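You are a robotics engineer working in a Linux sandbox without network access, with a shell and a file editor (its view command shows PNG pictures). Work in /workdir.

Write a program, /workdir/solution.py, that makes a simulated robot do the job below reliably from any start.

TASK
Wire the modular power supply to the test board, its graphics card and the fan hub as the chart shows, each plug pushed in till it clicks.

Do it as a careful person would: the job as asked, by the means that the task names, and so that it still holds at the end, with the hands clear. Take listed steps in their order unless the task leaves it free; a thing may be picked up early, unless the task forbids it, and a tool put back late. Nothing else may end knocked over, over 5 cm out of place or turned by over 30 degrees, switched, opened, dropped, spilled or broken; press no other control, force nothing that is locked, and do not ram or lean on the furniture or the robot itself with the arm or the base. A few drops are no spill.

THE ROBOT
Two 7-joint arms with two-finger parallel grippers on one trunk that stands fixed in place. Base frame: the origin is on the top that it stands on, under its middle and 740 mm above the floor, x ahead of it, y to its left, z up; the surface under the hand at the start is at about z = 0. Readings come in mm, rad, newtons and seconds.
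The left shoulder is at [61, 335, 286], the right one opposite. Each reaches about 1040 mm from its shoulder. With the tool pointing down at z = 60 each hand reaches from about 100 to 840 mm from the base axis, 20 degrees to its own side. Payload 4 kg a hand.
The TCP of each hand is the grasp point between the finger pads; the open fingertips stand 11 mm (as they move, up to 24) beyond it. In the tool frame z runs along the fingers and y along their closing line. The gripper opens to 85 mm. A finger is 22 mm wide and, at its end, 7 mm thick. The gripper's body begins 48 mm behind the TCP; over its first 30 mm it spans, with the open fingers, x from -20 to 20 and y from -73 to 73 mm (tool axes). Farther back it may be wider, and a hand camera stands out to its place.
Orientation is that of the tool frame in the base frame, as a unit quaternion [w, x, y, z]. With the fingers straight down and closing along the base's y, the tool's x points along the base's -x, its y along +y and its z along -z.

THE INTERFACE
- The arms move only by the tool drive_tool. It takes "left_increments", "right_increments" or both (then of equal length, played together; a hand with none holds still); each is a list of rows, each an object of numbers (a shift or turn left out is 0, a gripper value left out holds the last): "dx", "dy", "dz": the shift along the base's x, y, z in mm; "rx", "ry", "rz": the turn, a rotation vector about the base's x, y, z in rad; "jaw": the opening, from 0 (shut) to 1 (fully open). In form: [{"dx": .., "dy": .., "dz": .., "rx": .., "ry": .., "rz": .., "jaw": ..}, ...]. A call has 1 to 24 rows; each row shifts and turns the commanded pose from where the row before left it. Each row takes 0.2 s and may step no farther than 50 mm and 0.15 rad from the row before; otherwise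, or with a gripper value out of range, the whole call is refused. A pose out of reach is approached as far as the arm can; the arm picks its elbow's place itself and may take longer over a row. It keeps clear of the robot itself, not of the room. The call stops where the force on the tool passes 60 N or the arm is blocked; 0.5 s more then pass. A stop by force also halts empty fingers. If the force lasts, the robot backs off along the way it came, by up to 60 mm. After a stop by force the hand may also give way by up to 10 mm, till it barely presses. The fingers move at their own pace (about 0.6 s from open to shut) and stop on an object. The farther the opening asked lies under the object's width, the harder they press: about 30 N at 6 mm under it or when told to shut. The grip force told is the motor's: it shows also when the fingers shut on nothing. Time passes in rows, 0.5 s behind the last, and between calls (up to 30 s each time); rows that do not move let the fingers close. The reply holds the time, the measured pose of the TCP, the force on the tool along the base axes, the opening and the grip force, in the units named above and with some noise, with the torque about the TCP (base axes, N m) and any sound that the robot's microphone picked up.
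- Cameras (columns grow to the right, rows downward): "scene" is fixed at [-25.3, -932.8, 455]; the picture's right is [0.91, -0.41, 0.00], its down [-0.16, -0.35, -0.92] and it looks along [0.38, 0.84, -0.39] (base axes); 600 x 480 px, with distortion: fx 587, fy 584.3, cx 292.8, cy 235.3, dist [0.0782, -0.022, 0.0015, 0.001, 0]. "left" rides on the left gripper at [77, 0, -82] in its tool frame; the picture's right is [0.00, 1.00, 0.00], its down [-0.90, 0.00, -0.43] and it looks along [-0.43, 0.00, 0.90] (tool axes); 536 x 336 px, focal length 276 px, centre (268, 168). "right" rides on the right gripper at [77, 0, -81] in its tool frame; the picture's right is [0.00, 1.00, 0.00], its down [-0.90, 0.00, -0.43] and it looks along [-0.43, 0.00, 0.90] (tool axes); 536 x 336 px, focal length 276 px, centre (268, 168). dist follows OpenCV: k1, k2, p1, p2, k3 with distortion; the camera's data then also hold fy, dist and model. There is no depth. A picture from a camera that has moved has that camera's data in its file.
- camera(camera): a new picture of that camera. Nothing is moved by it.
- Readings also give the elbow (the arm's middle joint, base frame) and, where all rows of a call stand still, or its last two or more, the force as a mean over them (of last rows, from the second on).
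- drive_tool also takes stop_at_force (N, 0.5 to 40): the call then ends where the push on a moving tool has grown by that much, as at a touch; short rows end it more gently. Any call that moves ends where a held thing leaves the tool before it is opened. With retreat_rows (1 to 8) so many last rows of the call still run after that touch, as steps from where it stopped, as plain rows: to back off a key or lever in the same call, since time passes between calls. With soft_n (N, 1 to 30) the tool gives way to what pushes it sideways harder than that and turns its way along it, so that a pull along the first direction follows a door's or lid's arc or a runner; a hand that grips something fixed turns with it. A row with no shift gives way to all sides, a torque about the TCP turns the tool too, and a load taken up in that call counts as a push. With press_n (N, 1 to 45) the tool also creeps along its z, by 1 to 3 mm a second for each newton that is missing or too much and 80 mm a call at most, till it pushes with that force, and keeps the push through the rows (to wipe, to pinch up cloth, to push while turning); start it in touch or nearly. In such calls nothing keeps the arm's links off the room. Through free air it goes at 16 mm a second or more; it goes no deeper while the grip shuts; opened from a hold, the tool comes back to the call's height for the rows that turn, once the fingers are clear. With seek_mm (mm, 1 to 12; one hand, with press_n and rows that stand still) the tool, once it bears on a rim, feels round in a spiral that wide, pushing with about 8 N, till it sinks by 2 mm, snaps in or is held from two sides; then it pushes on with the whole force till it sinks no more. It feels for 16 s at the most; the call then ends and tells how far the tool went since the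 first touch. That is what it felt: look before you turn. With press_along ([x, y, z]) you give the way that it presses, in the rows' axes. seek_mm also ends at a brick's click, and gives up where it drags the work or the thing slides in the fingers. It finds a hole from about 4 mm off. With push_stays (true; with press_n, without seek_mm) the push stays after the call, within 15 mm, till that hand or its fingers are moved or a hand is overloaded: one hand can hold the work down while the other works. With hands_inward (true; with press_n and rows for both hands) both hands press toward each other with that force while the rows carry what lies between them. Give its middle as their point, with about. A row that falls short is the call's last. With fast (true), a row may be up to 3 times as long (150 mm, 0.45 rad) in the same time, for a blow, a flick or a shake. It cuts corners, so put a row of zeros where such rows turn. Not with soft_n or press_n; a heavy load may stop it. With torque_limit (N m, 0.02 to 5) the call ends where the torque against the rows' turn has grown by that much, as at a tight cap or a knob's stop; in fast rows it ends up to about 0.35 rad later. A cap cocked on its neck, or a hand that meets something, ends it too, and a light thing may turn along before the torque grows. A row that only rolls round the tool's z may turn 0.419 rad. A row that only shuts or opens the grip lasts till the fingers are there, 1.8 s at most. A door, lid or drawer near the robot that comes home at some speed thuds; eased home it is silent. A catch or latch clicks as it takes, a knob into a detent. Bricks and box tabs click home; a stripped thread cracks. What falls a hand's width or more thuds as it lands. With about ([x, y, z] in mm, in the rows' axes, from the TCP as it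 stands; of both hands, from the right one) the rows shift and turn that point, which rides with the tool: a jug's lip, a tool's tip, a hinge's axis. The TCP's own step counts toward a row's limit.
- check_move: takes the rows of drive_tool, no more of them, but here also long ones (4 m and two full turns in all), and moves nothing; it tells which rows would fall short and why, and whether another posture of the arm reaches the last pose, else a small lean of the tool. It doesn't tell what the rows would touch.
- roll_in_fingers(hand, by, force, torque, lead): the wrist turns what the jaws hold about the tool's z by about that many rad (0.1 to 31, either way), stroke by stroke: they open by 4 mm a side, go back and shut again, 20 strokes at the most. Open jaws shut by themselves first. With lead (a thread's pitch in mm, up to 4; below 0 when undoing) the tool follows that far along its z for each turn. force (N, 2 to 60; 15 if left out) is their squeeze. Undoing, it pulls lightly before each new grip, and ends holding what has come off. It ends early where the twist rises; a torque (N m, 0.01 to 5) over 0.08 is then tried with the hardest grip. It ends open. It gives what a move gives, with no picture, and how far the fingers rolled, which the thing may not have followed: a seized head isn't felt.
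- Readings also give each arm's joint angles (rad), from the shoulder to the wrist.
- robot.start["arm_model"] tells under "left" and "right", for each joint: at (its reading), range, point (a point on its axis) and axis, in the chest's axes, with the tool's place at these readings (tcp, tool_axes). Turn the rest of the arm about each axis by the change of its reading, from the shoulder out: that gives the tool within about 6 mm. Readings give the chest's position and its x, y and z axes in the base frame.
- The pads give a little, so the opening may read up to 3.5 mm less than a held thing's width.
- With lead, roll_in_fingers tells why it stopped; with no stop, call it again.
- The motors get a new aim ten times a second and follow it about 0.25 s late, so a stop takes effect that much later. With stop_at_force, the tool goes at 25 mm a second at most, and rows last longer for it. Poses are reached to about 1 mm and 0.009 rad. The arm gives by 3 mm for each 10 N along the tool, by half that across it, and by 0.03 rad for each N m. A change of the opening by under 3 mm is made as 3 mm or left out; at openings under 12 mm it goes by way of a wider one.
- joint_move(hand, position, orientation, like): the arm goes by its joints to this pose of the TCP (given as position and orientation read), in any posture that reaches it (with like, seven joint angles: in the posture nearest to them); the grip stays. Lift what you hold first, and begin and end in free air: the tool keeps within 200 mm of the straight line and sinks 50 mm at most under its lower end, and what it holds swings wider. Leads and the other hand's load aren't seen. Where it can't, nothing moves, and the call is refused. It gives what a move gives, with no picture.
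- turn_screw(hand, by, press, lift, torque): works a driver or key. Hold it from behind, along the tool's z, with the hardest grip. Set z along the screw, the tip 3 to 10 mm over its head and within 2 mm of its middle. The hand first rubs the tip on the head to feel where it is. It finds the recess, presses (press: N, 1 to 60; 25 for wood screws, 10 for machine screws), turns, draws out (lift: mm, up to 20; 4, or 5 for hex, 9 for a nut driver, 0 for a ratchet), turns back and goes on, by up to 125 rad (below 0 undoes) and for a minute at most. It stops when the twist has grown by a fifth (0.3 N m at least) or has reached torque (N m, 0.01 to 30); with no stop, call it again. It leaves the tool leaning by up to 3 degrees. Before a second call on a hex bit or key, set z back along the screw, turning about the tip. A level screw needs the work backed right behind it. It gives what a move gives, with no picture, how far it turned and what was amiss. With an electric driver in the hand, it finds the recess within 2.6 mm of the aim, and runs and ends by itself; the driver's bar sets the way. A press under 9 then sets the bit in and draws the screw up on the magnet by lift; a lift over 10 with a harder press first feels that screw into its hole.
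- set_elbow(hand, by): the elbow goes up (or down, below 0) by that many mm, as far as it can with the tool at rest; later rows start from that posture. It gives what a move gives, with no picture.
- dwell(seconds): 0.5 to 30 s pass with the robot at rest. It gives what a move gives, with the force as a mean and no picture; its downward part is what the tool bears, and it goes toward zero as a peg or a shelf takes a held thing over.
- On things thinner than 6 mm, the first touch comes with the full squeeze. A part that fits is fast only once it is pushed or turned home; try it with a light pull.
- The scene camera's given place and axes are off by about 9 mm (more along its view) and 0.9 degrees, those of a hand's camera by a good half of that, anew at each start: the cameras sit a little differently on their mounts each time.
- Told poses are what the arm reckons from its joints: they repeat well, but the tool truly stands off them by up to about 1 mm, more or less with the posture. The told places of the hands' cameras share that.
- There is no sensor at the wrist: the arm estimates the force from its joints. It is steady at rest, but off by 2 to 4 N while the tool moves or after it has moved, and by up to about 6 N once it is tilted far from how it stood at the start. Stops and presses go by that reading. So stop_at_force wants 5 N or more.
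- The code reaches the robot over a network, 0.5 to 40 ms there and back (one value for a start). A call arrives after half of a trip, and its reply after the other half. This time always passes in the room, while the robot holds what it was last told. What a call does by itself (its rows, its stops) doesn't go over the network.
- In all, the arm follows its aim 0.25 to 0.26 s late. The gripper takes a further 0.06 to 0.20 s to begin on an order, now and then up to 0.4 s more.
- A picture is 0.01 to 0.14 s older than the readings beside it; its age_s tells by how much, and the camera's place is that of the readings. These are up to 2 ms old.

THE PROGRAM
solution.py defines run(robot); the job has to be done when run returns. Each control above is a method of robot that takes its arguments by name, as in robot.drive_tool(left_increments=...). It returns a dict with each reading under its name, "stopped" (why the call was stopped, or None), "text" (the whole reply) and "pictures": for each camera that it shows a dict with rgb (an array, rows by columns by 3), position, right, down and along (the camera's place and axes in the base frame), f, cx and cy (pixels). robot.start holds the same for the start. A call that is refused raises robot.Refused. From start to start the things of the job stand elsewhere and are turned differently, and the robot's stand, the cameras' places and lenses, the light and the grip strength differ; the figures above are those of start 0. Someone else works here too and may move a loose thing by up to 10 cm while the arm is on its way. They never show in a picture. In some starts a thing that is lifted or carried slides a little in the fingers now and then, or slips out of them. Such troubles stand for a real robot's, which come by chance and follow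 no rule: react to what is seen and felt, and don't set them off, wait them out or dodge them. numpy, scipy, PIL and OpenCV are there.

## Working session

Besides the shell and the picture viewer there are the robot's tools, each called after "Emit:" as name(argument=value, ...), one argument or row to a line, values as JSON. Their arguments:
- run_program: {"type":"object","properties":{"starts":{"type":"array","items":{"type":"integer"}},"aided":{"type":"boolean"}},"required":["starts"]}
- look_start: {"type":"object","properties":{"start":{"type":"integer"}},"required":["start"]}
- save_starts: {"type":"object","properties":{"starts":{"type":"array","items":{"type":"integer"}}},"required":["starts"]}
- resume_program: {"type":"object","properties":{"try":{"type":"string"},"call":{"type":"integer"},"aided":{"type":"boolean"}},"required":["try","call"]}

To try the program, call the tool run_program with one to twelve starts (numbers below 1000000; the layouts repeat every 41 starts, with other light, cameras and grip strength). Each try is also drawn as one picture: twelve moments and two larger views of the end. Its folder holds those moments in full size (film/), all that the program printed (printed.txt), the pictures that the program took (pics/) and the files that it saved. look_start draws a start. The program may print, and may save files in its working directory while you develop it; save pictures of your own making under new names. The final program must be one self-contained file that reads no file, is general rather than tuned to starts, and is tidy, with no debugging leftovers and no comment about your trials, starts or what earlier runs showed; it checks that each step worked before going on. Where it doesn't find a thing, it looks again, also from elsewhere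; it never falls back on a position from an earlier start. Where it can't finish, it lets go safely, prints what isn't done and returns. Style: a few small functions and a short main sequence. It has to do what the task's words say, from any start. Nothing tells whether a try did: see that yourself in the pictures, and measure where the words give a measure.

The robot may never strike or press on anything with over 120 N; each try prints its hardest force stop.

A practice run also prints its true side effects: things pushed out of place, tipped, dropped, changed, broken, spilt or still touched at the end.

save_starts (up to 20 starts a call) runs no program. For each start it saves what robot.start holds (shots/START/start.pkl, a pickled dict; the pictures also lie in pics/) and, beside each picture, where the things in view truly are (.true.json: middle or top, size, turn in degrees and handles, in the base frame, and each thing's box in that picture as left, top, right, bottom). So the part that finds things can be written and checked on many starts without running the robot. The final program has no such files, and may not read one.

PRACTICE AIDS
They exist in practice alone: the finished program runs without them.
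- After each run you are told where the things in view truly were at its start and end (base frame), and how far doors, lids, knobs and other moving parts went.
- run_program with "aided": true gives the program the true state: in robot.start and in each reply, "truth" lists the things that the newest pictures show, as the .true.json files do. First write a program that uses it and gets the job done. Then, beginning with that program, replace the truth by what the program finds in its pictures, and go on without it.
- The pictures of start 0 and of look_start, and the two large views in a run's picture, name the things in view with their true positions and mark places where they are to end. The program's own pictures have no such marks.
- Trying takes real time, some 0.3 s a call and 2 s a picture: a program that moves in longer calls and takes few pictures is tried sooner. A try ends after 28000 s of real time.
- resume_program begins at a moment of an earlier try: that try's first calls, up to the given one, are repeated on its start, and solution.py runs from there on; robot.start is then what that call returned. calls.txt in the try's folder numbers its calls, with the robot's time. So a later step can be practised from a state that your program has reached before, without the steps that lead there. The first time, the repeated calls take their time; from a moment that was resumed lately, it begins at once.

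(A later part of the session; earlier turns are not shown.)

```bash
cd /workdir && cat p6_plugs.py p7_plan.py
```

```text
# ---------------------------------------------------------------- finding plugs

PLUGS = {colour: Shape(plug_parts(colour), 2 if colour != 'black' else 2.5) for colour in WIDTH}
CORNERS = {colour: [p for part in plug_parts(colour) for p in itertools.product(*zip(part.low, part.high))] for colour in WIDTH}
HEART = np.array([-3., 0, 1])


def spots(cell, colour, views, low, high, step):
    """The points between two corners at which the views agree best on a lump of a plug's colour."""
    def votes(what, blur):
        evidence, seen = np.array([view.glance(what, points, blur) for view in views]).transpose(1, 0, 2)
        return ((evidence + 1) * seen).sum(0) / np.maximum(seen.sum(0), 2)
    points = np.mgrid[tuple(slice(a, b, step) for a, b in zip(low, high))].reshape(3, -1).T.astype(float)
    points = points[votes(colour, 4.5) > 0.65 + 0.003 * points[:, 2]]
    points, found = points[cell.clearance(points) > 1], []
    worth = votes(colour, 4.5) - 0.3 * votes(colour, 10 + WIDTH[colour] / 2) - 0.004 * points[:, 2]
    if colour == 'white':  # So much else is white that its yellow lead must show beside it.
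        worth += 2 * np.minimum(votes(STRANDS[colour], 14), 0.5)
    while len(points) and len(found) < 8:
        near = norm(points - points[worth.argmax()], axis=1) < 14 + WIDTH[colour] / 2
        found.append(points[near & (worth > worth.max() - 0.2)].mean(0))
        points, worth = points[~near], worth[~near]
    return found


def fit_plug(colour, views, spot):
    """The pose of the plug at a spot, however it lies. One that seems to hover just over the table is set down on it."""
    shape, wide, n = PLUGS[colour], WIDTH[colour], 2000
    axes = np.concatenate([Rot.random(n // 2, random).as_matrix(), turn('ZYX', *(random.normal(size=(3, n // 2)) * [[500], [10], [20]]))])
    seeds = pose(spot + random.normal(size=(n, 3)) * 2, axes) @ pose(random.normal(size=(n, 1)) * [0, wide / 5, 0] - HEART)
    height = lambda poses: apply(poses, CORNERS[colour])[..., 2].min(-1)
    sunk = lambda poses: 4 * np.minimum(height(poses) + 0.5, 0) ** 2
    seeds[:, 2, 3] -= np.minimum(height(seeds), 0)
    spread = [1, wide / 20, 1, 4, 4, 2 + 30 / wide]
    best = fit(shape, views, seeds, spread, fading(2.2, 10), sunk, most=40, keep=4)[0][0]
    flips = [pose([-3.5 * (end > 0), y, 0], turn('xz', roll, end)) for roll in (0, 90, 180, 270) for end in (0, 180) for y in (-wide / 5, 0, wide / 5)]
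    P = fit(shape, views, best @ flips, spread, fading(1.2, 14), sunk, most=24, keep=8)[0][0]
    sight = np.mean([view.camera[:3, 3] for view in views], 0) - P[:3, 3]
    return P, pose(-sight / sight[2] * height(P) * (height(P) < 3)) @ P


def plugs_near(arm, colour, spot, most, strict):
    """Looks closely at a spot and at the plugs around it. Returns their poses and the views."""
    views, aims, found = [], [], []
    for _ in range(3):
        aims.append(spot)
        views.append(arm.look(spot, 165, (-0.3, 0.3 * arm.side, 1)))
        views.append(arm.look(spot, 165, UP, views[-1:]))
        points = spots(arm.cell, colour, views, np.maximum(aims[0] - [90, 90, 40], [70, -1e3, 4]), aims[0] + [90, 90, 30], 3)[:most + 1]
        spot = next((point for point in points[:most] if norm(aims - point, axis=1).min() > 35), None)
        if spot is None:
            break
    for point in points:
        seen, P = fit_plug(colour, views, point)
        edges, colours = quality(PLUGS[colour], views, seen)
        note('plug', colour, P, round(seen[2, 3] - P[2, 3], 1), round(edges, 2), round(colours, 2))  # dbg
        if edges * (colours + 0.3) > strict and all(norm(change(P, other)[0]) > 12 for other in found):
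            found.append(P)
            if len(found) == most:
                break
    return found, views


def find_plugs(cell, job):
    """Searches for the lead's loose plugs, where it is expected first and then over the whole table."""
    job.views, visited = [], [(0, 0, 0)]
    for middle in (job.near, job.near + random.normal(size=3) * [60, 60, 0], (300, -330, 0), (300, 330, 0), (330, 0, 0)):
        arm = cell.take_turn(middle)
        with suppress(Trouble):
            job.views = job.views[-4:] + [arm.look(np.array(middle), 370, (0, 0.3 * side, 1)) for side in (arm.side, -arm.side)]
            fresh = [spot for spot in spots(cell, job.colour, job.views, (90, -650, 6), (640, 650, 130), 5) if norm(visited - spot, axis=1).min() > 50
                     and (job.anchor is None or norm(spot - job.anchor[:3, 3]) < LEAD[job.colour])]
            for spot in fresh[:2]:
                note('spot', job.colour, pose(spot))  # dbg
                visited.append(spot)
                found, views = plugs_near(cell.take_turn(spot), job.colour, spot, 2 if job.anchor is None else 1, 0.19 * 0.75 ** job.vain_searches)
                if found:
                    return found, views
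    job.vain_searches += 1
    raise Trouble(f'no loose {job.colour} plug was found')


def refit(colour, views, P, doubt):
    """The pose of a plug that is expected at P, give or take `doubt`. A single view must make a strong case for a large change."""
    def search(doubt):
        seeds = P @ nudge(random.normal(size=(800, 6)) * doubt * np.linspace(0, 2, 800)[:, None], HEART)
        poses, worths = fit(PLUGS[colour], views, seeds, np.minimum(doubt, [1, 1, 1, 4, 4, 3]), fading(max(1, doubt[2] / 3), 14), straying(P, doubt, views), most=10)
        return poses[0], worths[0]
    (close, worth), (far, more) = search(np.minimum(doubt, [0.6, 0.6, 0.6, 1.5, 1.5, 1.5])), search(np.array(doubt))
    found = far if more > worth + 18 * (len(views) == 1) else close
    note('refit', colour, found, six(inv(P) @ found), round(worth), round(more), np.round(quality(PLUGS[colour], views, found), 2))  # dbg
    return found


def trace(cell, colour, views, P):
    """Points 10 mm apart along a lead, from the back of its plug on."""
    bends, n = np.zeros((12, 3)), 1000
    for spread in (0.15, 0.12, 0.1, 0.08, 0.06, 0.04, 0.03):
        tried = bends + random.normal(size=(n, 12, 3)) * spread * random.random((n, 1, 1))
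        points = apply(P, [-13., 0, 0]) + 10 * np.cumsum(unit(np.cumsum(tried, 1) - P[:3, 0]), 1)
        evidence, seen = np.array([view.glance(STRANDS[colour], points.reshape(-1, 3), 15 * spread + 1) for view in views]).transpose(1, 0, 2)
        worth = ((evidence + 0.6) * seen).sum(0).reshape(n, -1) - 10 * (tried ** 2).sum(2) + 0.3 * np.minimum(cell.clearance(points) - 2, 0)
        bends = tried[(best := np.argsort(-worth.sum(1)))[:15]].mean(0)
    borne_out = ((evidence + 0.65) * seen).sum(0).reshape(n, -1)[best[0]] > 0
    return points[best[0]][:np.argmin([*(borne_out[1:] | borne_out[:-1]), False]) + 1]


def plug_in_socket(job, views):
    """The pose of a plug that is seen in the job's socket, by the lead that comes out of it; else None."""
    near = straying(job.socket @ ahead(-4), [2.5, 0.7, 0.7, 1.5, 3, 1.5])
    penalty = lambda poses: near(poses) + 10 * np.maximum((inv(job.socket) @ poses)[..., 0, 3], 0) ** 2
    P = fit(PLUGS[job.colour], views, [job.socket @ ahead(x) for x in np.arange(-8, 0, 0.5)], [1, 0.7, 0.7, 1, 2, 1], fading(0.6, 8), penalty, most=4)[0][0]
    evidence, seen = np.array([view.glance(STRANDS[job.colour], apply(P, np.mgrid[-44:-28:2, -2:3:2, 0:1].reshape(3, -1).T), 1.5) for view in views]).transpose(1, 0, 2)
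    sign = np.where(seen, evidence, -0.7).mean() + 2 * quality(PLUGS[job.colour], views, P)[0]
    print('  in socket?', round(float(sign), 2), six(inv(job.socket) @ P))  # dbg
    return P if sign > -0.2 else None


# ---------------------------------------------------------------- choosing grips and ways

PLAY = 7
HALF_TURN = pose(axes=turn('z', 180))


def leaning(lean, roll=0):
    """A tool that points down at a plug's latch, leant towards its lead and rolled about it."""
    return pose(axes=turn('XYX', roll, -lean, 180))


def finger_points(width):
    """Points on the fingers, both shut on that width and open around it."""
    pad = [(x, y, z) for x in (-11, -5.5, 0, 5.5, 11) for y in (0.5, PLAY + 7) for z in (0, 7, 16, 27)]
    link = [(x * side, PLAY + y, z) for side in (-1, 1) for x, y, z in ((8, 15, 9), (8, 15, 22), (14, 22, 38), (14, 0, 38), (14, 24, 52))]
    return np.array([(x, side * (width / 2 + y), tip(width) - z) for x, y, z in pad + link for side in (-1, 1)])


def grip_table(colour, kind):
    """Tool poses in a plug's frame that hold it by the sides of its body, by the sides of its nose, or flat by its nose and latch."""
    half, nose, stiff = WIDTH[colour] / 2, NOSE[colour], colour == 'black'
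    (rear, fore), high, width, frame = {'body': ((-13, 0), 5, 2 * half, pose()), 'nose': ((2, 9.5), nose, 2 * half - 2.8, pose()),
                                         'flat': ((2, 8), 3.5, nose + 8.6, pose([0, 0, 4.3 - nose / 2], turn('x', 90)))}[kind]
    face = np.mgrid[rear + 0.25:fore:0.5, 0:1, -high + 0.25:high:0.5].reshape(3, -1).T
    spared, table = np.mgrid[-28:2.1, 0:1, -high - 1:high + 1.1].reshape(3, -1).T, []
    for lean, aside, deep in itertools.product(range(-180, 180, 10), np.arange(-10.5, 11, 1.5), range(10)):
        G = ahead((rear + fore) / 2) @ leaning(lean) @ pose([aside, 0, deep - tip(width)])
        under = lambda points, rim: ((np.abs((local := apply(inv(G), points))[:, 0]) < 11 - rim) & (local[:, 2] < tip(width) - rim)).sum() / 4
        area = under(face, 0.6)
        if area > 15 and (kind == 'body' or not under(spared, 0)):
            weak = (40 + 30 * stiff) / np.sqrt(area) + abs(aside) / 20 + 12 * stiff * max(0, 1 - abs(lean - 90) / 35)
            front = apply(G, [(x, 0, tip(width)) for x in span(11)])[:, 0].max()
            table.append(Record(pose=frame @ G, width=width, kind=kind, lean=lean, weak=weak, front=front))
    return table


GRIPS = {(colour, kind): grip_table(colour, kind) for colour in WIDTH for kind in ('body', 'nose', 'flat')}


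def lead_grips(colour, P, lead, k):
    """Grips on the k-th point of the lead of a plug at P."""
    way, width = unit(lead[k - 1] - lead[k + 1]), WIRE[colour]
    side = unit(np.cross(UP, way))
    frame = inv(P) @ pose(lead[k], np.c_[way, side, np.cross(way, side)])
    return [Record(pose=frame @ leaning(lean, roll) @ pose([0, 0, deep - tip(width)]), width=width, kind='lead', lean=lean, weak=10 + k / 2 + 16 / deep + abs(roll) / 20)
            for lean in range(-45, 46, 15) for roll in (-40, -20, 0, 20, 40) for deep in (2, 4, 7, 11)]


def grip_costs(cell, grips, P, margin=0.4):
    """How badly each grip points or crowds the things around a plug at P."""
    tools, costs = P @ np.array([grip.pose for grip in grips]), np.full(len(grips), float(BLOCKED))
    some = tools[:, 2, 2] < margin / 20 - 0.32
    fingers = apply(tools[some], finger_points(grips[0].width))
    gaps = cell.clearance(fingers).min(1)
    costs[some] = crowding(gaps - margin, 4) / 3 + BLOCKED * (gaps < margin) + 3 * (1 + tools[some, 2, 2])
    if grips[0].kind == 'lead':
        costs[some] += 3 * crowding(cell.clearance(fingers, table=False).min(1), 12)
    return costs


def blinds(grip):
    """Whether the hand's camera, with this grip, cannot see both the plug's nose and the socket before it."""
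    x, _, z = apply(grip, [77., 0, -82])
    return not 22 < abs(np.degrees(np.arctan2(-x, z)) % 360 - 90) < 85


def best_grips(cell, grips, *poses):
    """For each lean the grip that does best at all these poses of the plug, with the camera on either side."""
    costs, best = sum(grip_costs(cell, grips, P) for P in poses) + [grip.weak for grip in grips], {}
    for k in np.argsort(costs)[:(costs < BLOCKED).sum()]:
        best.setdefault(grips[k].lean, k)
    return [Record(**{**vars(grips[k]), 'pose': G, 'cost': costs[k] + 7 * (grips[k].kind == 'body' and blinds(G))})
            for k in list(best.values())[:10] for G in (grips[k].pose, grips[k].pose @ HALF_TURN)]


def rolled(P, offset, play):
    """The poses that jaws can roll a plug into by at most `play` degrees, if they meet its sides or, with an offset of 90 degrees, its faces."""
    roll = (np.degrees(np.arctan2(P[2, 1], P[2, 2])) + offset + 90) % 180 - 90
    if abs(P[2, 0]) > 0.85:
        return [P]
    return [P @ pose(axes=turn('x', jaws - roll)) for jaws in 3 * np.unique(np.round(np.clip([-18, 0, 18, roll * (abs(roll) > 18)], roll - play, roll + play) / 3)) if abs(jaws) < 62]


def route(cell, start, goal):
    """Plug poses from a start to a goal, over the things and the leads between them."""
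    for height in range(min(55 + 20 * len(cell.seated), 135), 220, 25):
        a, b = (raised(P, max(0, height - P[2, 3])) for P in (start, goal))
        if cell.clearance(np.linspace(a[:3, 3], b[:3, 3], 20)).min() > 30:
            break
    return np.array([P for P, after in ((a, start), (b, goal)) if P[2, 3] > after[2, 3] + 5] + [goal])


def approach(cell, P, socket):
    return np.array([P, *route(cell, P, socket @ ahead(-32)), socket])


def strain(job, poses):
    """A cost for plug poses that would pull at the lead's other end, given that the lead needs room to bend."""
    if job.anchor is None:
        return np.zeros(len(poses))
    bend = 7.5 * WIRE[job.colour]
    return crowding(LEAD[job.colour] + 10 - 2 * bend - norm(apply(poses, [-bend, 0, 0]) - apply(job.anchor, [-bend, 0, 0]), axis=-1), 70)


def poised(tool, gap):
    """Where a hand comes from to take something that lies: partly from behind and mostly from above."""
    return pose(gap * unit([0, 0, 2.] - tool[:3, 2])) @ tool


def hands_apart(grip, takes):
    """The gaps between a hand with this grip on a plug and the other hand with each of those."""
    tools = inv(grip.pose) @ np.array([take.pose for take in takes])
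    balls, fingers = apply(tools, HAND_BALLS[:, :3]), apply(tools, finger_points(takes[0].width))
    gaps = norm(balls[:, :, None] - HAND_BALLS[:, :3], axis=-1) - HAND_BALLS[:, 3:] - HAND_BALLS[:, 3]
    return np.min([gaps.min((1, 2)) / 2, *(parts_gap(fingers, hand_parts(grip.width + play)).min(1) for play in (0, 2 * PLAY))], 0)


def socket_grips(cell, job):
    """The grips that suit the job's socket, each with the effort that it takes either arm to bring it there.

    Some stay far back on the plug, to leave room for another hand. The stiff black lead gives way towards the latch's far side only."""
    grips = [grip for grip in GRIPS[job.colour, 'body'] if job.colour != 'black' or grip.lean <= 90]
    takes = {take.pose.tobytes(): take for limit in (30, -2, -5) for take in best_grips(cell, [grip for grip in grips if grip.front < limit], job.socket)}
    way = approach(cell, job.socket @ ahead(-32), job.socket)[-3:]
    for take in takes.values():
        take.efforts = {arm: arm.plan(way @ take.pose, None, [arm.other.rest])[0] for arm in cell.arms}
    return list(takes.values())


def take_costs(job, taker, grip):
    """What it costs an arm to take a plug that is held by this grip with each of the grips that suit the socket."""
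    gaps = hands_apart(grip, job.takes)
    costs = [take.cost + take.efforts[taker] / (1 + (take.efforts[taker] < BLOCKED)) for take in job.takes]
    return costs + crowding(gaps - 1.5, 4) / 2 + BLOCKED * ((gaps < 1.5) | (grip.kind in ('body', 'lead')))


def standoff(tool):
    """Where a hand waits before it takes a plug from the other one."""
    return tool @ pose([22, 0, -60])


def plan_direct(job, arm, grip, P, q):
    """The cost of taking the held plug from P straight into the socket."""
    cost = grip_costs(arm.cell, [grip], job.socket @ ahead(-3), -3)[0]
    if grip.kind != 'body' or cost >= BLOCKED:
        return BLOCKED
    return cost + arm.plan(between(*approach(arm.cell, P, job.socket) @ grip.pose), q, [arm.other.rest])[0]


def plan_handover(job, giver, grip, P, q, tries=20):
    """The best place and grip for the other hand to take the plug over and bring it to the socket."""
    cell, taker, n = giver.cell, giver.other, 30000
    takes, best = take_costs(job, taker, grip), Record(cost=BLOCKED)
    if takes.min() >= BLOCKED:
        return best
    which = random.choice(np.flatnonzero(takes < BLOCKED), n)
    twists = Rot.from_rotvec(random.normal(size=(n, 3)) * random.uniform(0.3, 1.3, (n, 1))) * Rot.from_rotvec(random.random((n, 1)) * change(P, job.socket)[1])
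    places = pose((P[:3, 3] + job.socket[:3, 3]) / 2 * [1, 1, 0] + random.uniform([-160, -200, 90], [120, 200, 220], (n, 3)), twists.as_matrix() @ P[:3, :3])
    gives, tools = places @ grip.pose, places @ np.array([take.pose for take in job.takes])[which]
    detour = (angle(places, P) + angle(places, job.socket) - angle(P, job.socket)) * WIRE[job.colour]
    costs = (takes[which] + detour / 3 + BLOCKED * (detour > 24) + strain(job, places)
             + sum(norm(places[:, :3, 3] - T[:3, 3], axis=1) for T in (P, job.socket)) / 100 + 2 * angle(P, job.socket)
             + 8 * (np.maximum(gives[:, 2, 2] + 0.7, 0) + np.maximum(tools[:, 2, 2] + 0.7, 0) + np.abs(tools[:, 2, 1]) / 2) + 6 * (tools[:, 2, 0] < 0))
    wrists = [apply(T, [0, 0, -HAND]) for T in (gives, tools)]
    costs += crowding((wrists[1] - wrists[0])[:, 1] * taker.side, 250) + sum(arm.stretch(wrist) for arm, wrist in zip((giver, taker), wrists))
    few = np.argsort(costs)[:3000]
    costs[few] += crowding(cell.clearance(places[few, :3, 3]) - 45, 50)
    for k in few[np.argsort(costs[few] + giver.roughly(gives[few]) + taker.roughly(standoff(tools[few])))[:tries]]:
        cost, chain = giver.plan(between(P @ grip.pose, *route(cell, P, places[k]) @ grip.pose), q, [taker.rest])
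        if costs[k] + cost < best.cost:
            path = [standoff(tools[k]), tools[k]] + between(*approach(cell, places[k], job.socket) @ job.takes[which[k]].pose)
            more, postures = taker.plan(path, None, [chain[-1], chain[-1], giver.rest])
            if costs[k] + cost + more < best.cost:
                best = Record(cost=costs[k] + cost + more, place=places[k], tool=tools[k], posture=postures[0])
    return best


def choose_take(job, giver):
    """The grip with which the waiting hand can best take the plug, as it now sits in the other one, and bring it to the socket."""
    taker, P = giver.other, giver.plug
    costs = take_costs(job, taker, giver.grip) + [15 * angle(P @ take.pose, taker.tool) for take in job.takes]
    for k in np.argsort(costs)[:min(8, (costs < BLOCKED).sum())]:
        there, onward = between(taker.tool, P @ job.takes[k].pose), between(*approach(giver.cell, P, job.socket) @ job.takes[k].pose)
        if taker.plan(there + onward, taker.joints, [giver.joints] * len(there) + [giver.rest])[0] < BLOCKED:
            return job.takes[k]
    raise Trouble('the plug has turned in the fingers')


def clutter(views, points):
    """The share of points that something loose lies on."""
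    evidence, seen = np.array([view.glance('wire', points.reshape(-1, 3), 0) for view in views]).transpose(1, 0, 2)
    return np.clip(np.where(seen, evidence, 0.3).min(0), 0, 1).reshape(points.shape[:-1]).mean(-1)


def holds(cell, job, plug, views):
    """The ways to hold a plug: what the grip is for, the plug's pose once it is held, and the grips."""
    for P in rolled(plug, 90, 30):
        yield 'handover', P, best_grips(cell, GRIPS[job.colour, 'flat'], P)
    for P in rolled(plug, 0, 75 * NOSE[job.colour] / WIDTH[job.colour] * (job.colour != 'black')):
        yield 'socket', P, best_grips(cell, GRIPS[job.colour, 'body'], P, job.socket)
        yield 'handover', P, best_grips(cell, GRIPS[job.colour, 'nose'], P)
        yield 'table', P, best_grips(cell, GRIPS[job.colour, 'body'], P)[:6]
    lead = trace(cell, job.colour, views, plug)
    for k in range(1, len(lead) - 1):
        yield 'table', plug, best_grips(cell, lead_grips(job.colour, plug, lead, k), plug)[:8]


def pick_options(cell, job, plug, views):
    """The grips on a plug that either arm can reach, with their costs."""
    for use, P, grips in holds(cell, job, plug, views):
        onward = approach(cell, P, job.socket) if use == 'socket' else np.array([P, raised(P, 80)])
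        for grip, arm in itertools.product(grips, cell.arms):
            tool = P @ grip.pose
            later = take_costs(job, arm.other, grip).min() if use == 'handover' else 0
            if later + arm.roughly(tool[None])[0] < BLOCKED:
                effort, chain = arm.plan([poised(tool, 60), tool] + between(*onward @ grip.pose), None, [arm.other.rest])
                landing = [(x, side * (grip.width / 2 + y), tip(grip.width)) for x in (-10, -5, 0, 5, 10) for y in (4, 9, 14) for side in (-1, 1)]
                cost = (grip.cost + 40 * clutter(views, apply(tool, landing)) + norm(change(plug, job.socket)[0]) / 8 + 25 * angle(P, plug)
                        + (use == 'socket') * (20 + WIDTH[job.colour] / 2) * abs(P[2, 0] - job.socket[2, 0])
                        + sum(3 + 10 * (angle(T, tool) < 0.15) + 6 * (norm(change(T, tool)[0]) < 15) for kind, T in job.tried if kind == grip.kind))
                if effort < BLOCKED:
                    yield Record(use=use, cost=cost, effort=effort, later=later, arm=arm, grip=grip, plug=plug, held=P, postures=chain)


def plan_pick(cell, job, plugs, views):
    """Which plug to take, with which hand, grip and posture."""
    options, best = [option for plug in plugs for option in pick_options(cell, job, plug, views)], Record(total=np.inf)
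    options.sort(key=lambda option: option.cost + option.effort + option.later)
    for (use, extra), arm in itertools.product((('socket', 0), ('handover', 0), ('table', 85)), cell.arms):
        for option in [option for option in options if option.use == use and option.arm is arm][:5]:
            if option.cost + option.later + extra < best.total:
                start = (job, arm, option.grip, option.held, option.postures[1])
                onward = 10 * (arm.side * job.home[1] < 0) if use == 'table' else plan_direct(*start) if use == 'socket' else plan_handover(*start).cost
                option.total = option.cost + option.effort / 2 + extra + onward
                print('  option', use, arm.name, option.grip.kind, option.grip.lean, option.grip.pose[:3, 0].round(1), round(option.grip.pose[0, 3]), round(option.cost, 1), round(option.effort, 1), round(option.total, 1))  # dbg
                best = min(best, option, key=lambda option: option.total)
    if not options:
        raise Trouble(f'no hand can get at the {job.colour} plug')
    return best


def retake_costs(job, cell, places):
    """A rough cost of taking a plug from each place again, even if it comes to lie a little turned.

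    For an upright socket it is taken by its nose, and best by the arm that its latch is to face."""
    level = pose(places[:, :3, 3] * [1, 1, 0] + [0, 0, 5.3], turn('z', np.degrees(np.arctan2(places[:, 1, 0], places[:, 0, 0]))))
    roomiest, upright = level[cell.clearance(level[:, :3, 3], table=False).argmax()], job.socket[2, 0] < -0.5
    grips = best_grips(cell, GRIPS[job.colour, 'nose'], roomiest) if upright else best_grips(cell, GRIPS[job.colour, 'body'], roomiest, job.socket)
    costs = [np.full(len(level), 70)]
    for grip in grips[:12]:
        turned = [level @ pose(axes=turn('z', yaw)) for yaw in (0, -8, 12)]
        fingers = [grip_costs(cell, [grip] * len(P), P) for P in turned]
        for arm in cell.arms:
            exact, *others = [arm.roughly(P @ grip.pose) + cost for P, cost in zip(turned, fingers)]
            onward = 40 * max(0, -arm.side * job.socket[1, 2]) if upright else arm.roughly((job.socket @ grip.pose)[None])
            costs.append(exact + np.minimum(others, 30).sum(0) / 3 + onward + grip.cost / 2)
    return np.min(costs, 0) + 2 * angle(level, job.socket)


def plan_lay_down(job, arm):
    """Tool poses that bring the held plug to a free place on the table, where it is easy to take again.

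    A stiff lead lets it lie only where it points away from the hinge, the point at which the lead bends."""
    cell, P, n = arm.cell, arm.plug, 30000
    tilts = random.uniform([0, -20, -180], [360, 50, 180], (n, 3)) * np.c_[np.ones(n), np.repeat(random.random((n, 1)) < 0.5, 2, 1)]
    places = pose(random.uniform(np.clip(P[:3, 3] - 280, [130, -540, 0], [600, 540, 0]), np.clip(P[:3, 3] + 280, [130, -540, 0], [600, 540, 0]), (n, 3)), turn('ZYX', *tilts.T))
    places[:, 2, 3] += 2 - apply(places, np.r_[CORNERS[job.colour], apply(arm.grip.pose, finger_points(arm.grip.width))])[..., 2].min(1)
    costs = (angle(places, P) * (WIRE[job.colour] / 6) ** 2 + norm(places[:, :3, 3] - job.home, axis=1) / 60 + 2 * strain(job, places) + 10 * norm(places[:, 2, :3] - UP, axis=1)
             + 10 * np.maximum((places @ arm.grip.pose)[:, 2, 2] + 0.7, 0) + 4 * crowding(cell.clearance(places[:, :3, 3], table=False) - 30, 50))
    sway = (places[:, :3, 3] - job.hinge) * [1, 1, 0]
    costs += (WIRE[job.colour] / 6) ** 4 * (norm(places[:, :3, 0] - unit(sway), axis=1) + np.maximum(1 - norm(sway, axis=1) / 90, 0))
    places, costs = places[np.argsort(costs)[:1200]], np.sort(costs)[:1200]
    around = places[:, None, :3, 3] * [1, 1, 0] + np.mgrid[-45:46:15, -45:46:15, 3:4].reshape(3, -1).T
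    costs += 50 * clutter(job.views, around) + arm.roughly(raised(places @ arm.grip.pose, 40)) + retake_costs(job, cell, places) / (1 + (job.colour != 'black'))
    ways = [np.array([*route(cell, P, raised(places[k], 15)), places[k]]) @ arm.grip.pose for k in np.argsort(costs)[:12]]
    efforts = [arm.plan(between(arm.tool, *way), arm.joints)[0] for way in ways]
    return ways[np.argmin(np.sort(costs)[:12] + efforts)]
```

```bash
cd /workdir && cat p8_act.py
```

```text
# ---------------------------------------------------------------- handling plugs

WIRING = (('black', 'power supply'), ('black', 'test board'), ('blue', 'power supply'), ('blue', 'fan hub'),
          ('white', 'test board'), ('white', 'power supply'), ('red', 'test board'), ('red', 'power supply'))
ATTEMPTS = 10
SQUARE, ASKEW = np.array([[2.5, 0.7, 2.5, 1.5, 8, 1.5], [2.5, 1, 2.5, 8, 8, 8]])
HOPS = [(0, 0), (0, 1.8), (0, -1.8), (0, 3.6), (0, -3.6)] + [(y, z) for z in (0, 1.8, -1.8) for y in (2, -2)] + [(0, 5.4), (0, -5.4)]


def depth(job, P):
    """How far a plug's nose reaches past the socket's rim."""
    return (inv(job.socket) @ P)[0, 3] + 9.5


def at_socket(job, P):
    return norm(change(P, job.socket)[0]) < 22 and angle(P, job.socket) < 0.7


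def close_on(arm, grip, plug, held):
    """Shuts the jaws on a plug or its lead. They bring it to the pose `held`, unless they catch it by its edges."""
    extra = arm.jaws(grip.width - 12) - grip.width
    if not -4 - 3 * (grip.kind == 'flat') < extra < 4.5:
        arm.jaws(grip.width + 2 * PLAY)
        raise Trouble('the jaws missed the plug')
    doubt = ASKEW if extra > 0.9 else SQUARE
    arm.grip = Record(pose=inv(plug if doubt is ASKEW else held) @ arm.tool, width=arm.width, kind=grip.kind, doubt=doubt)


def release(arm):
    arm.jaws(arm.grip.width + 2 * PLAY)
    arm.grip = None


def check_hold(arm):
    if arm.width < max(arm.grip.width - 4.5, 1):
        raise Trouble('the plug slipped out of the fingers')


def gauge(job, arm, views, wider=1):
    """Corrects the grip by how the plug is seen to sit in the fingers."""
    check_hold(arm)
    arm.grip.pose = inv(refit(job.colour, views, arm.plug, wider * arm.grip.doubt)) @ arm.tool


def slip_in(arm, grip, held):
    """Comes at a lying plug from before its nose, parting the leads beside it with the fingers. Tells whether the hand got there."""
    rear = apply(grip.pose, [(x, 0, tip(grip.width) - z) for x in span(11) for z in (0, 16)])[:, 0].min()
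    before = held @ ahead(14 - rear)
    if grip.kind == 'lead' or abs(held[2, 0]) > 0.3 or grip_costs(arm.cell, [grip], before, -1)[0] >= BLOCKED:
        return False
    tool = before @ grip.pose @ back(tip(0) - tip(grip.width) + 0.5)
    arm.shift(poised(held @ grip.pose, 25))
    arm.jaws(2)
    arm.shift(poised(tool, 22))
    if not arm.ease(tool):
        return False
    arm.jaws(grip.width + 2 * PLAY)
    return arm.ease(held @ grip.pose)


def pick(cell, job, plugs, views):
    """Takes one of the plugs, off the table or out of the socket. Returns the arm that holds it."""
    choice = plan_pick(cell, job, plugs, views)
    arm, grip, job.near, job.hinge = choice.arm, choice.grip, choice.plug[:3, 3], apply(choice.plug, [-100, 0, 0])
    print(' pick', choice.use, arm.name, grip.kind, grip.lean, round(grip.pose[0, 3]), six(choice.plug), round(choice.total))  # dbg
    job.tried.append((grip.kind, choice.held @ grip.pose))
    arm.other.retire()
    arm.jaws(grip.width + 2 * PLAY)
    arm.reach(poised(choice.held @ grip.pose, 60), choice.postures[0])
    arm.shift(poised(choice.held @ grip.pose, 25))
    seen = refit(job.colour, views := [arm.see()], choice.plug, [0.8, 0.8, 0.4, 2, 2, 2])
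    if np.dot(quality(PLUGS[job.colour], views, seen), [4, 1]) < -0.05:
        raise Trouble('the plug is no longer there')
    plug, held = (pose(change(choice.plug, seen)[0]) @ P for P in (choice.plug, choice.held))
    arm.shift(poised(held @ grip.pose, 15))
    if not (arm.ease(held @ grip.pose) or slip_in(arm, grip, held)):
        raise Trouble('something is in the way of the fingers')
    close_on(arm, grip, plug, held)
    arm.shift(pose(-20 * job.socket[:3, 0] if at_socket(job, plug) else [0, 0, 25 + 25 * (grip.kind == 'lead')]) @ arm.tool, 10)
    check_hold(arm)
    return arm


def hand_over(job, giver):
    """Passes the plug to the other hand and returns that arm."""
    taker, plan = giver.other, plan_handover(job, giver, giver.grip, giver.plug, giver.joints, 150)
    if plan.cost >= BLOCKED:
        raise Trouble('the plug must be taken anew')
    print(' handover', round(plan.cost), six(plan.place))  # dbg
    giver.follow(*route(giver.cell, giver.plug, plan.place) @ giver.grip.pose)
    check_hold(giver)
    taker.jaws(WIDTH[job.colour] + 3 * PLAY)
    taker.reach(standoff(plan.tool), plan.posture)
    for gap in (25, 12):
        gauge(job, giver, [giver.see(), taker.see()])
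        take, P = choose_take(job, giver), giver.plug
        taker.shift(P @ take.pose @ back(gap))
    print('  take', take.lean, take.pose[:3, 0].round(1), round(take.front), hands_apart(giver.grip, [take]).round(1))  # dbg
    away = P @ ahead(12) @ giver.grip.pose @ back(20)
    if not taker.ease(P @ take.pose):
        raise Trouble('something is in the way of the fingers')
    close_on(taker, take, P, P)
    release(giver)
    giver.shift(away)
    giver.withdraw()
    giver.retire()
    check_hold(taker)
    return taker


def bring(job, arm):
    """Carries the held plug before its socket."""
    _, *way, last = approach(arm.cell, arm.plug, job.socket) @ arm.grip.pose
    arm.follow(*way, then=[last])


def line_up(job, arm, helped):
    """Measures how the held plug stands to the socket; if `helped`, also from the side with the other hand's camera."""
    socket, views = job.socket, [arm.see()]
    side = socket[:3, 1] * np.sign(socket[:3, 1] @ (arm.other.shoulder - socket[:3, 3]))
    if helped:
        with suppress(Trouble):
            views.append(arm.other.look(apply(socket, [(-38, 0, 0), (-26, 0, 0), (-10, 0, 0), (-1, 0, 0)]), 185, side + 0.2 * socket[:3, 2] + [0, 0, 0.35]))
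    sockets = [locate_socket(job, arm, view) for view in views]
    job.socket = sockets[0]
    print('  sockets', *[six(inv(arm.cell.socket(job)) @ T)[:3] for T in sockets])  # dbg
    gauge(job, arm, [view.among(arm.cell.known(), job.socket @ inv(T)) for view, T in zip(views, sockets)], 1 + helped / 2)
    note('ready', job.colour, arm.plug)  # dbg
    if grip_costs(arm.cell, [arm.grip], job.socket @ ahead(-3), -5)[0] >= BLOCKED:
        raise Trouble('the plug has turned in the fingers')


def unload(arm, idle):
    """Gives way until the hand bears no more than `idle`."""
    for _ in range(8):
        if norm(arm.force - idle) < 4:
            break
        arm.jog(0.4 * (arm.force - idle), 1)


def clicked(job, arm):
    return arm.cell.heard('snap', job.since) > 0


def press(job, arm, forces, travel=8, **options):
    """Pushes towards the socket with one force after the other, until the click is heard or the hand has gone too far."""
    start = arm.tool
    for force in forces:
        if not clicked(job, arm) and norm(change(start, arm.tool)[0]) < travel:
            arm.drive([{}] * 7, press_n=force, press_along=job.socket[:3, 0].tolist(), **options)


def aim(job, arm, deep, y=0, z=0):
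    """The tool's pose that puts the plug's nose so deep into the socket, at an offset across it."""
    return job.socket @ pose([deep - 9.5, y, z]) @ arm.grip.pose


def back_off(job, arm, deep):
    """Draws the plug straight back till its nose is less deep than that. The arm first gives up the push that is in it."""
    for _ in range(3):
        if depth(job, arm.plug) > deep:
            arm.shift(pose((deep - 7 - depth(job, arm.plug)) * job.socket[:3, 0]) @ arm.tool)


def feel_rim(job, arm, y):
    """The depth at which the plug meets the socket's rim, at an offset across it."""
    back_off(job, arm, -7)
    arm.shift(aim(job, arm, -9, y))
    arm.shift(aim(job, arm, 8, y), 1.5, 6)
    press(job, arm, [12])
    print(' rim', round(depth(job, arm.plug), 1))  # dbg
    return depth(job, arm.plug)


def enter(job, arm):
    """Feels for the socket's mouth at small offsets. Returns the tool's pose from which the plug's nose went in, or None."""
    rim = feel_rim(job, arm, 4.2)
    if abs(rim) > 2.8 and not clicked(job, arm):
        rim = min(rim, feel_rim(job, arm, -4.2), key=abs)
    for y, z in HOPS * int(abs(rim) < 8):
        check_hold(arm)
        if clicked(job, arm):
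            break
        back_off(job, arm, rim - 1.5)
        for _ in range(2):
            arm.shift(aim(job, arm, rim - 2.5, y, z))
        entry = arm.tool
        press(job, arm, [12])
        print(' hop', y, z, round(depth(job, arm.plug) - rim, 1), (inv(job.socket) @ arm.plug)[1:3, 3].round(1))  # dbg
        if 1.3 < depth(job, arm.plug) - rim < 7.5:
            press(job, arm, [20], soft_n=3)
            if depth(job, arm.plug) - rim > 3.3:
                return entry
    return arm.tool if clicked(job, arm) else None


def push_home(job, arm, entry):
    """Pushes harder. Where that tilts the plug, so that the hand drifts from where it entered, the plug is steered straight again."""
    axis, _, across = job.socket[:3, :3].T
    deep, drift = depth(job, arm.plug), lambda: change(entry, arm.tool)[0] @ across
    press(job, arm, [26], soft_n=3)
    tilt = np.sign(drift()) * (abs(drift()) > 2)
    for force in (26, 26, 26, 31) if tilt else [31]:
        if clicked(job, arm) or depth(job, arm.plug) > deep + 6:
            break
        if tilt * drift() > 0:
            print(' steer', round(drift(), 1))  # dbg
            arm.jog(-3 * tilt * across, 6, press_n=5, press_along=axis.tolist())
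        press(job, arm, [force])


def is_caught(job, arm):
    """Whether the plug's nose sticks in the socket, so that the hand cannot follow a nudge to either side."""
    check_hold(arm)
    places = []
    for nudge_by in (4, -8, 4):
        arm.jog(nudge_by * job.socket[:3, 1], 3)
        places.append(arm.tool[:3, 3] @ job.socket[:3, 1])
    print(' caught', round(np.ptp(places), 1))  # dbg
    return np.ptp(places) < 4.2


def push_from_behind(job, arm):
    """Pushes a plug that sticks in its socket home, with the corners of the fingers against the middle of its back."""
    held, wide, rear = inv(job.socket) @ arm.tool, arm.grip.width, np.clip(depth(job, arm.plug), 3, 6) - 22.7
    width, lean = max(wide - 16, WIRE[job.colour] + 2), np.degrees(np.arctan2(held[0, 2], -held[2, 2]))
    tool = leaning(np.clip((lean + 90) % 360 - 90, 10, 170)) @ (HALF_TURN if held[1, 1] > 0 else pose())
    tool = pose([0, 0, 2 * np.sign(tool[2, 2])]) @ tool @ pose([-11 * np.sign(tool[0, 0]), 0, -tip(width)])
    release(arm)
    arm.shift(job.socket @ ahead(rear - 8) @ tool)
    arm.jaws(width)
    idle = arm.force
    arm.shift(job.socket @ ahead(rear - 5) @ tool)
    arm.shift(job.socket @ ahead(-11) @ tool, 1.5, 6)
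    d = [(inv(job.socket) @ arm.tool @ inv(tool))[0, 3] + 22.7]  # dbg
    press(job, arm, (20, 27, 33, 39, 45, 45), 14, soft_n=3)
    print(' wedge', np.round(d + [(inv(job.socket) @ arm.tool @ inv(tool))[0, 3] + 22.7], 1), arm.cell.heard('snap', job.since))  # dbg
    unload(arm, idle)
    arm.jaws(wide + 2 * PLAY)


def insert(job, arm):
    """Finds the socket's mouth with the held plug and pushes the plug in till it clicks."""
    job.since = len(arm.cell.sounds)
    for helped in (False, True, True):
        line_up(job, arm, helped)
        idle = arm.force
        if (entry := enter(job, arm)) is not None:
            push_home(job, arm, entry)
            print(' depth', round(depth(job, arm.plug), 1), clicked(job, arm))  # dbg
            unload(arm, idle)
            if clicked(job, arm) or is_caught(job, arm):
                break
        back_off(job, arm, -13)
        arm.shift(aim(job, arm, -20))
    else:
        raise Trouble('the plug did not find the socket')
    if clicked(job, arm):
        release(arm)
    else:
        press(job, arm, [15])
        unload(arm, idle)
        push_from_behind(job, arm)
    if not clicked(job, arm):
        raise Trouble('the plug did not click')


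def lay_down(job, arm):
    job.near = arm.plug[:3, 3]
    check_hold(arm)
    if at_socket(job, arm.plug):
        back_off(job, arm, -13)
    *way, last = plan_lay_down(job, arm)
    arm.follow(*way)
    job.near = arm.plug[:3, 3]
    print(' laid', six(last @ inv(arm.grip.pose)))  # dbg
    arm.shift(last, 3, 8)


def free_hands(cell, job):
    """Lays down what the hands still hold and brings the arms to their waiting places, the idle one first."""
    for arm in sorted(cell.arms, key=lambda arm: (arm.grip is not None, -arm.width)):
        if arm.grip:
            with suppress(Trouble):
                lay_down(job, arm)
        for attempt in range(3):
            with suppress(Trouble):
                if arm.grip:
                    release(arm)
                if attempt or arm.room(apply(arm.tool, arm.fingers)).min() < 45 or arm.width < 10:
                    arm.jaws(max(arm.width, 25))
                    arm.withdraw()
                arm.retire()
                break


def connect(cell, job):
    """One attempt to put a plug of the job's lead into the job's socket."""
    job.views = measure_fixture(cell, job)
    job.socket = cell.socket(job)
    job.anchor = next((T for (_, colour), (T, _) in cell.seated.items() if colour == job.colour), None)
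    job.takes = socket_grips(cell, job)
    stuck, job.since = plug_in_socket(job, job.views) if job.since else None, 0
    if job.anchor is not None and job.attempts == 1:
        job.near = (job.home + job.anchor[:3, 3]) / 2 * [1, 1, 0]
    arm = pick(cell, job, *(find_plugs(cell, job) if stuck is None else ([stuck], job.views)))
    if plan_direct(job, arm, arm.grip, arm.plug, arm.joints) >= BLOCKED:
        arm = hand_over(job, arm)
    bring(job, arm)
    insert(job, arm)
    cell.seated[job.fixture, job.colour] = cell.socket(job), plug_parts(job.colour)
    if job.colour == 'black' and job.anchor is not None:
        cell.keep_out.append((cell.things['power supply'][0], BLACK_LOOP))
    print(f'ok {job.colour[:3]}-{job.fixture[0]}')  # dbg


def find_popped(cell, jobs, count):
    """After plugs were heard coming out, looks into the jobs' sockets in turn till they are found."""
    for job in jobs:
        if count and (seat := cell.seated.pop((job.fixture, job.colour), None)):
            with suppress(Trouble):
                P = plug_in_socket(job, measure_fixture(cell, job))
                if P is None or depth(job, P) < 6:
                    print(f'the {job.colour} plug came out of the {job.fixture}')
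                    count, job.near = count - 1, job.socket[:3, 3]
                    continue
            cell.seated[job.fixture, job.colour] = seat


def attempt(cell, job, jobs):
    since, job.attempts = len(cell.sounds), job.attempts + 1
    print(' JOB', job.colour, job.fixture, job.attempts - 1)  # dbg
    try:
        connect(cell, job)
    except Trouble as trouble:
        print(f'{job.colour} plug, {job.fixture}: {trouble}')
    free_hands(cell, job)
    find_popped(cell, sorted(jobs, key=lambda other: (other.colour != job.colour, other is not job, other.fixture != job.fixture)), cell.heard('pop', since))


def run(robot):
    cell, jobs = Cell(robot), []
    for colour, fixture in WIRING:
        home = np.array([330., 300 if colour in ('white', 'red') else -300, 0])
        jobs.append(Record(colour=colour, fixture=fixture, home=home, near=home, tried=[], attempts=0, vain_searches=0, since=0))
    undone = lambda: [job for job in jobs if (job.fixture, job.colour) not in cell.seated]
    try:
        survey(cell)
        while job := next((job for job in undone() if job.attempts < ATTEMPTS), None):
            attempt(cell, job, jobs)
    except Trouble as trouble:
        print(trouble)
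    for job in undone():
        print(f'Not done: the {job.colour} plug is not in the {job.fixture}.')
```

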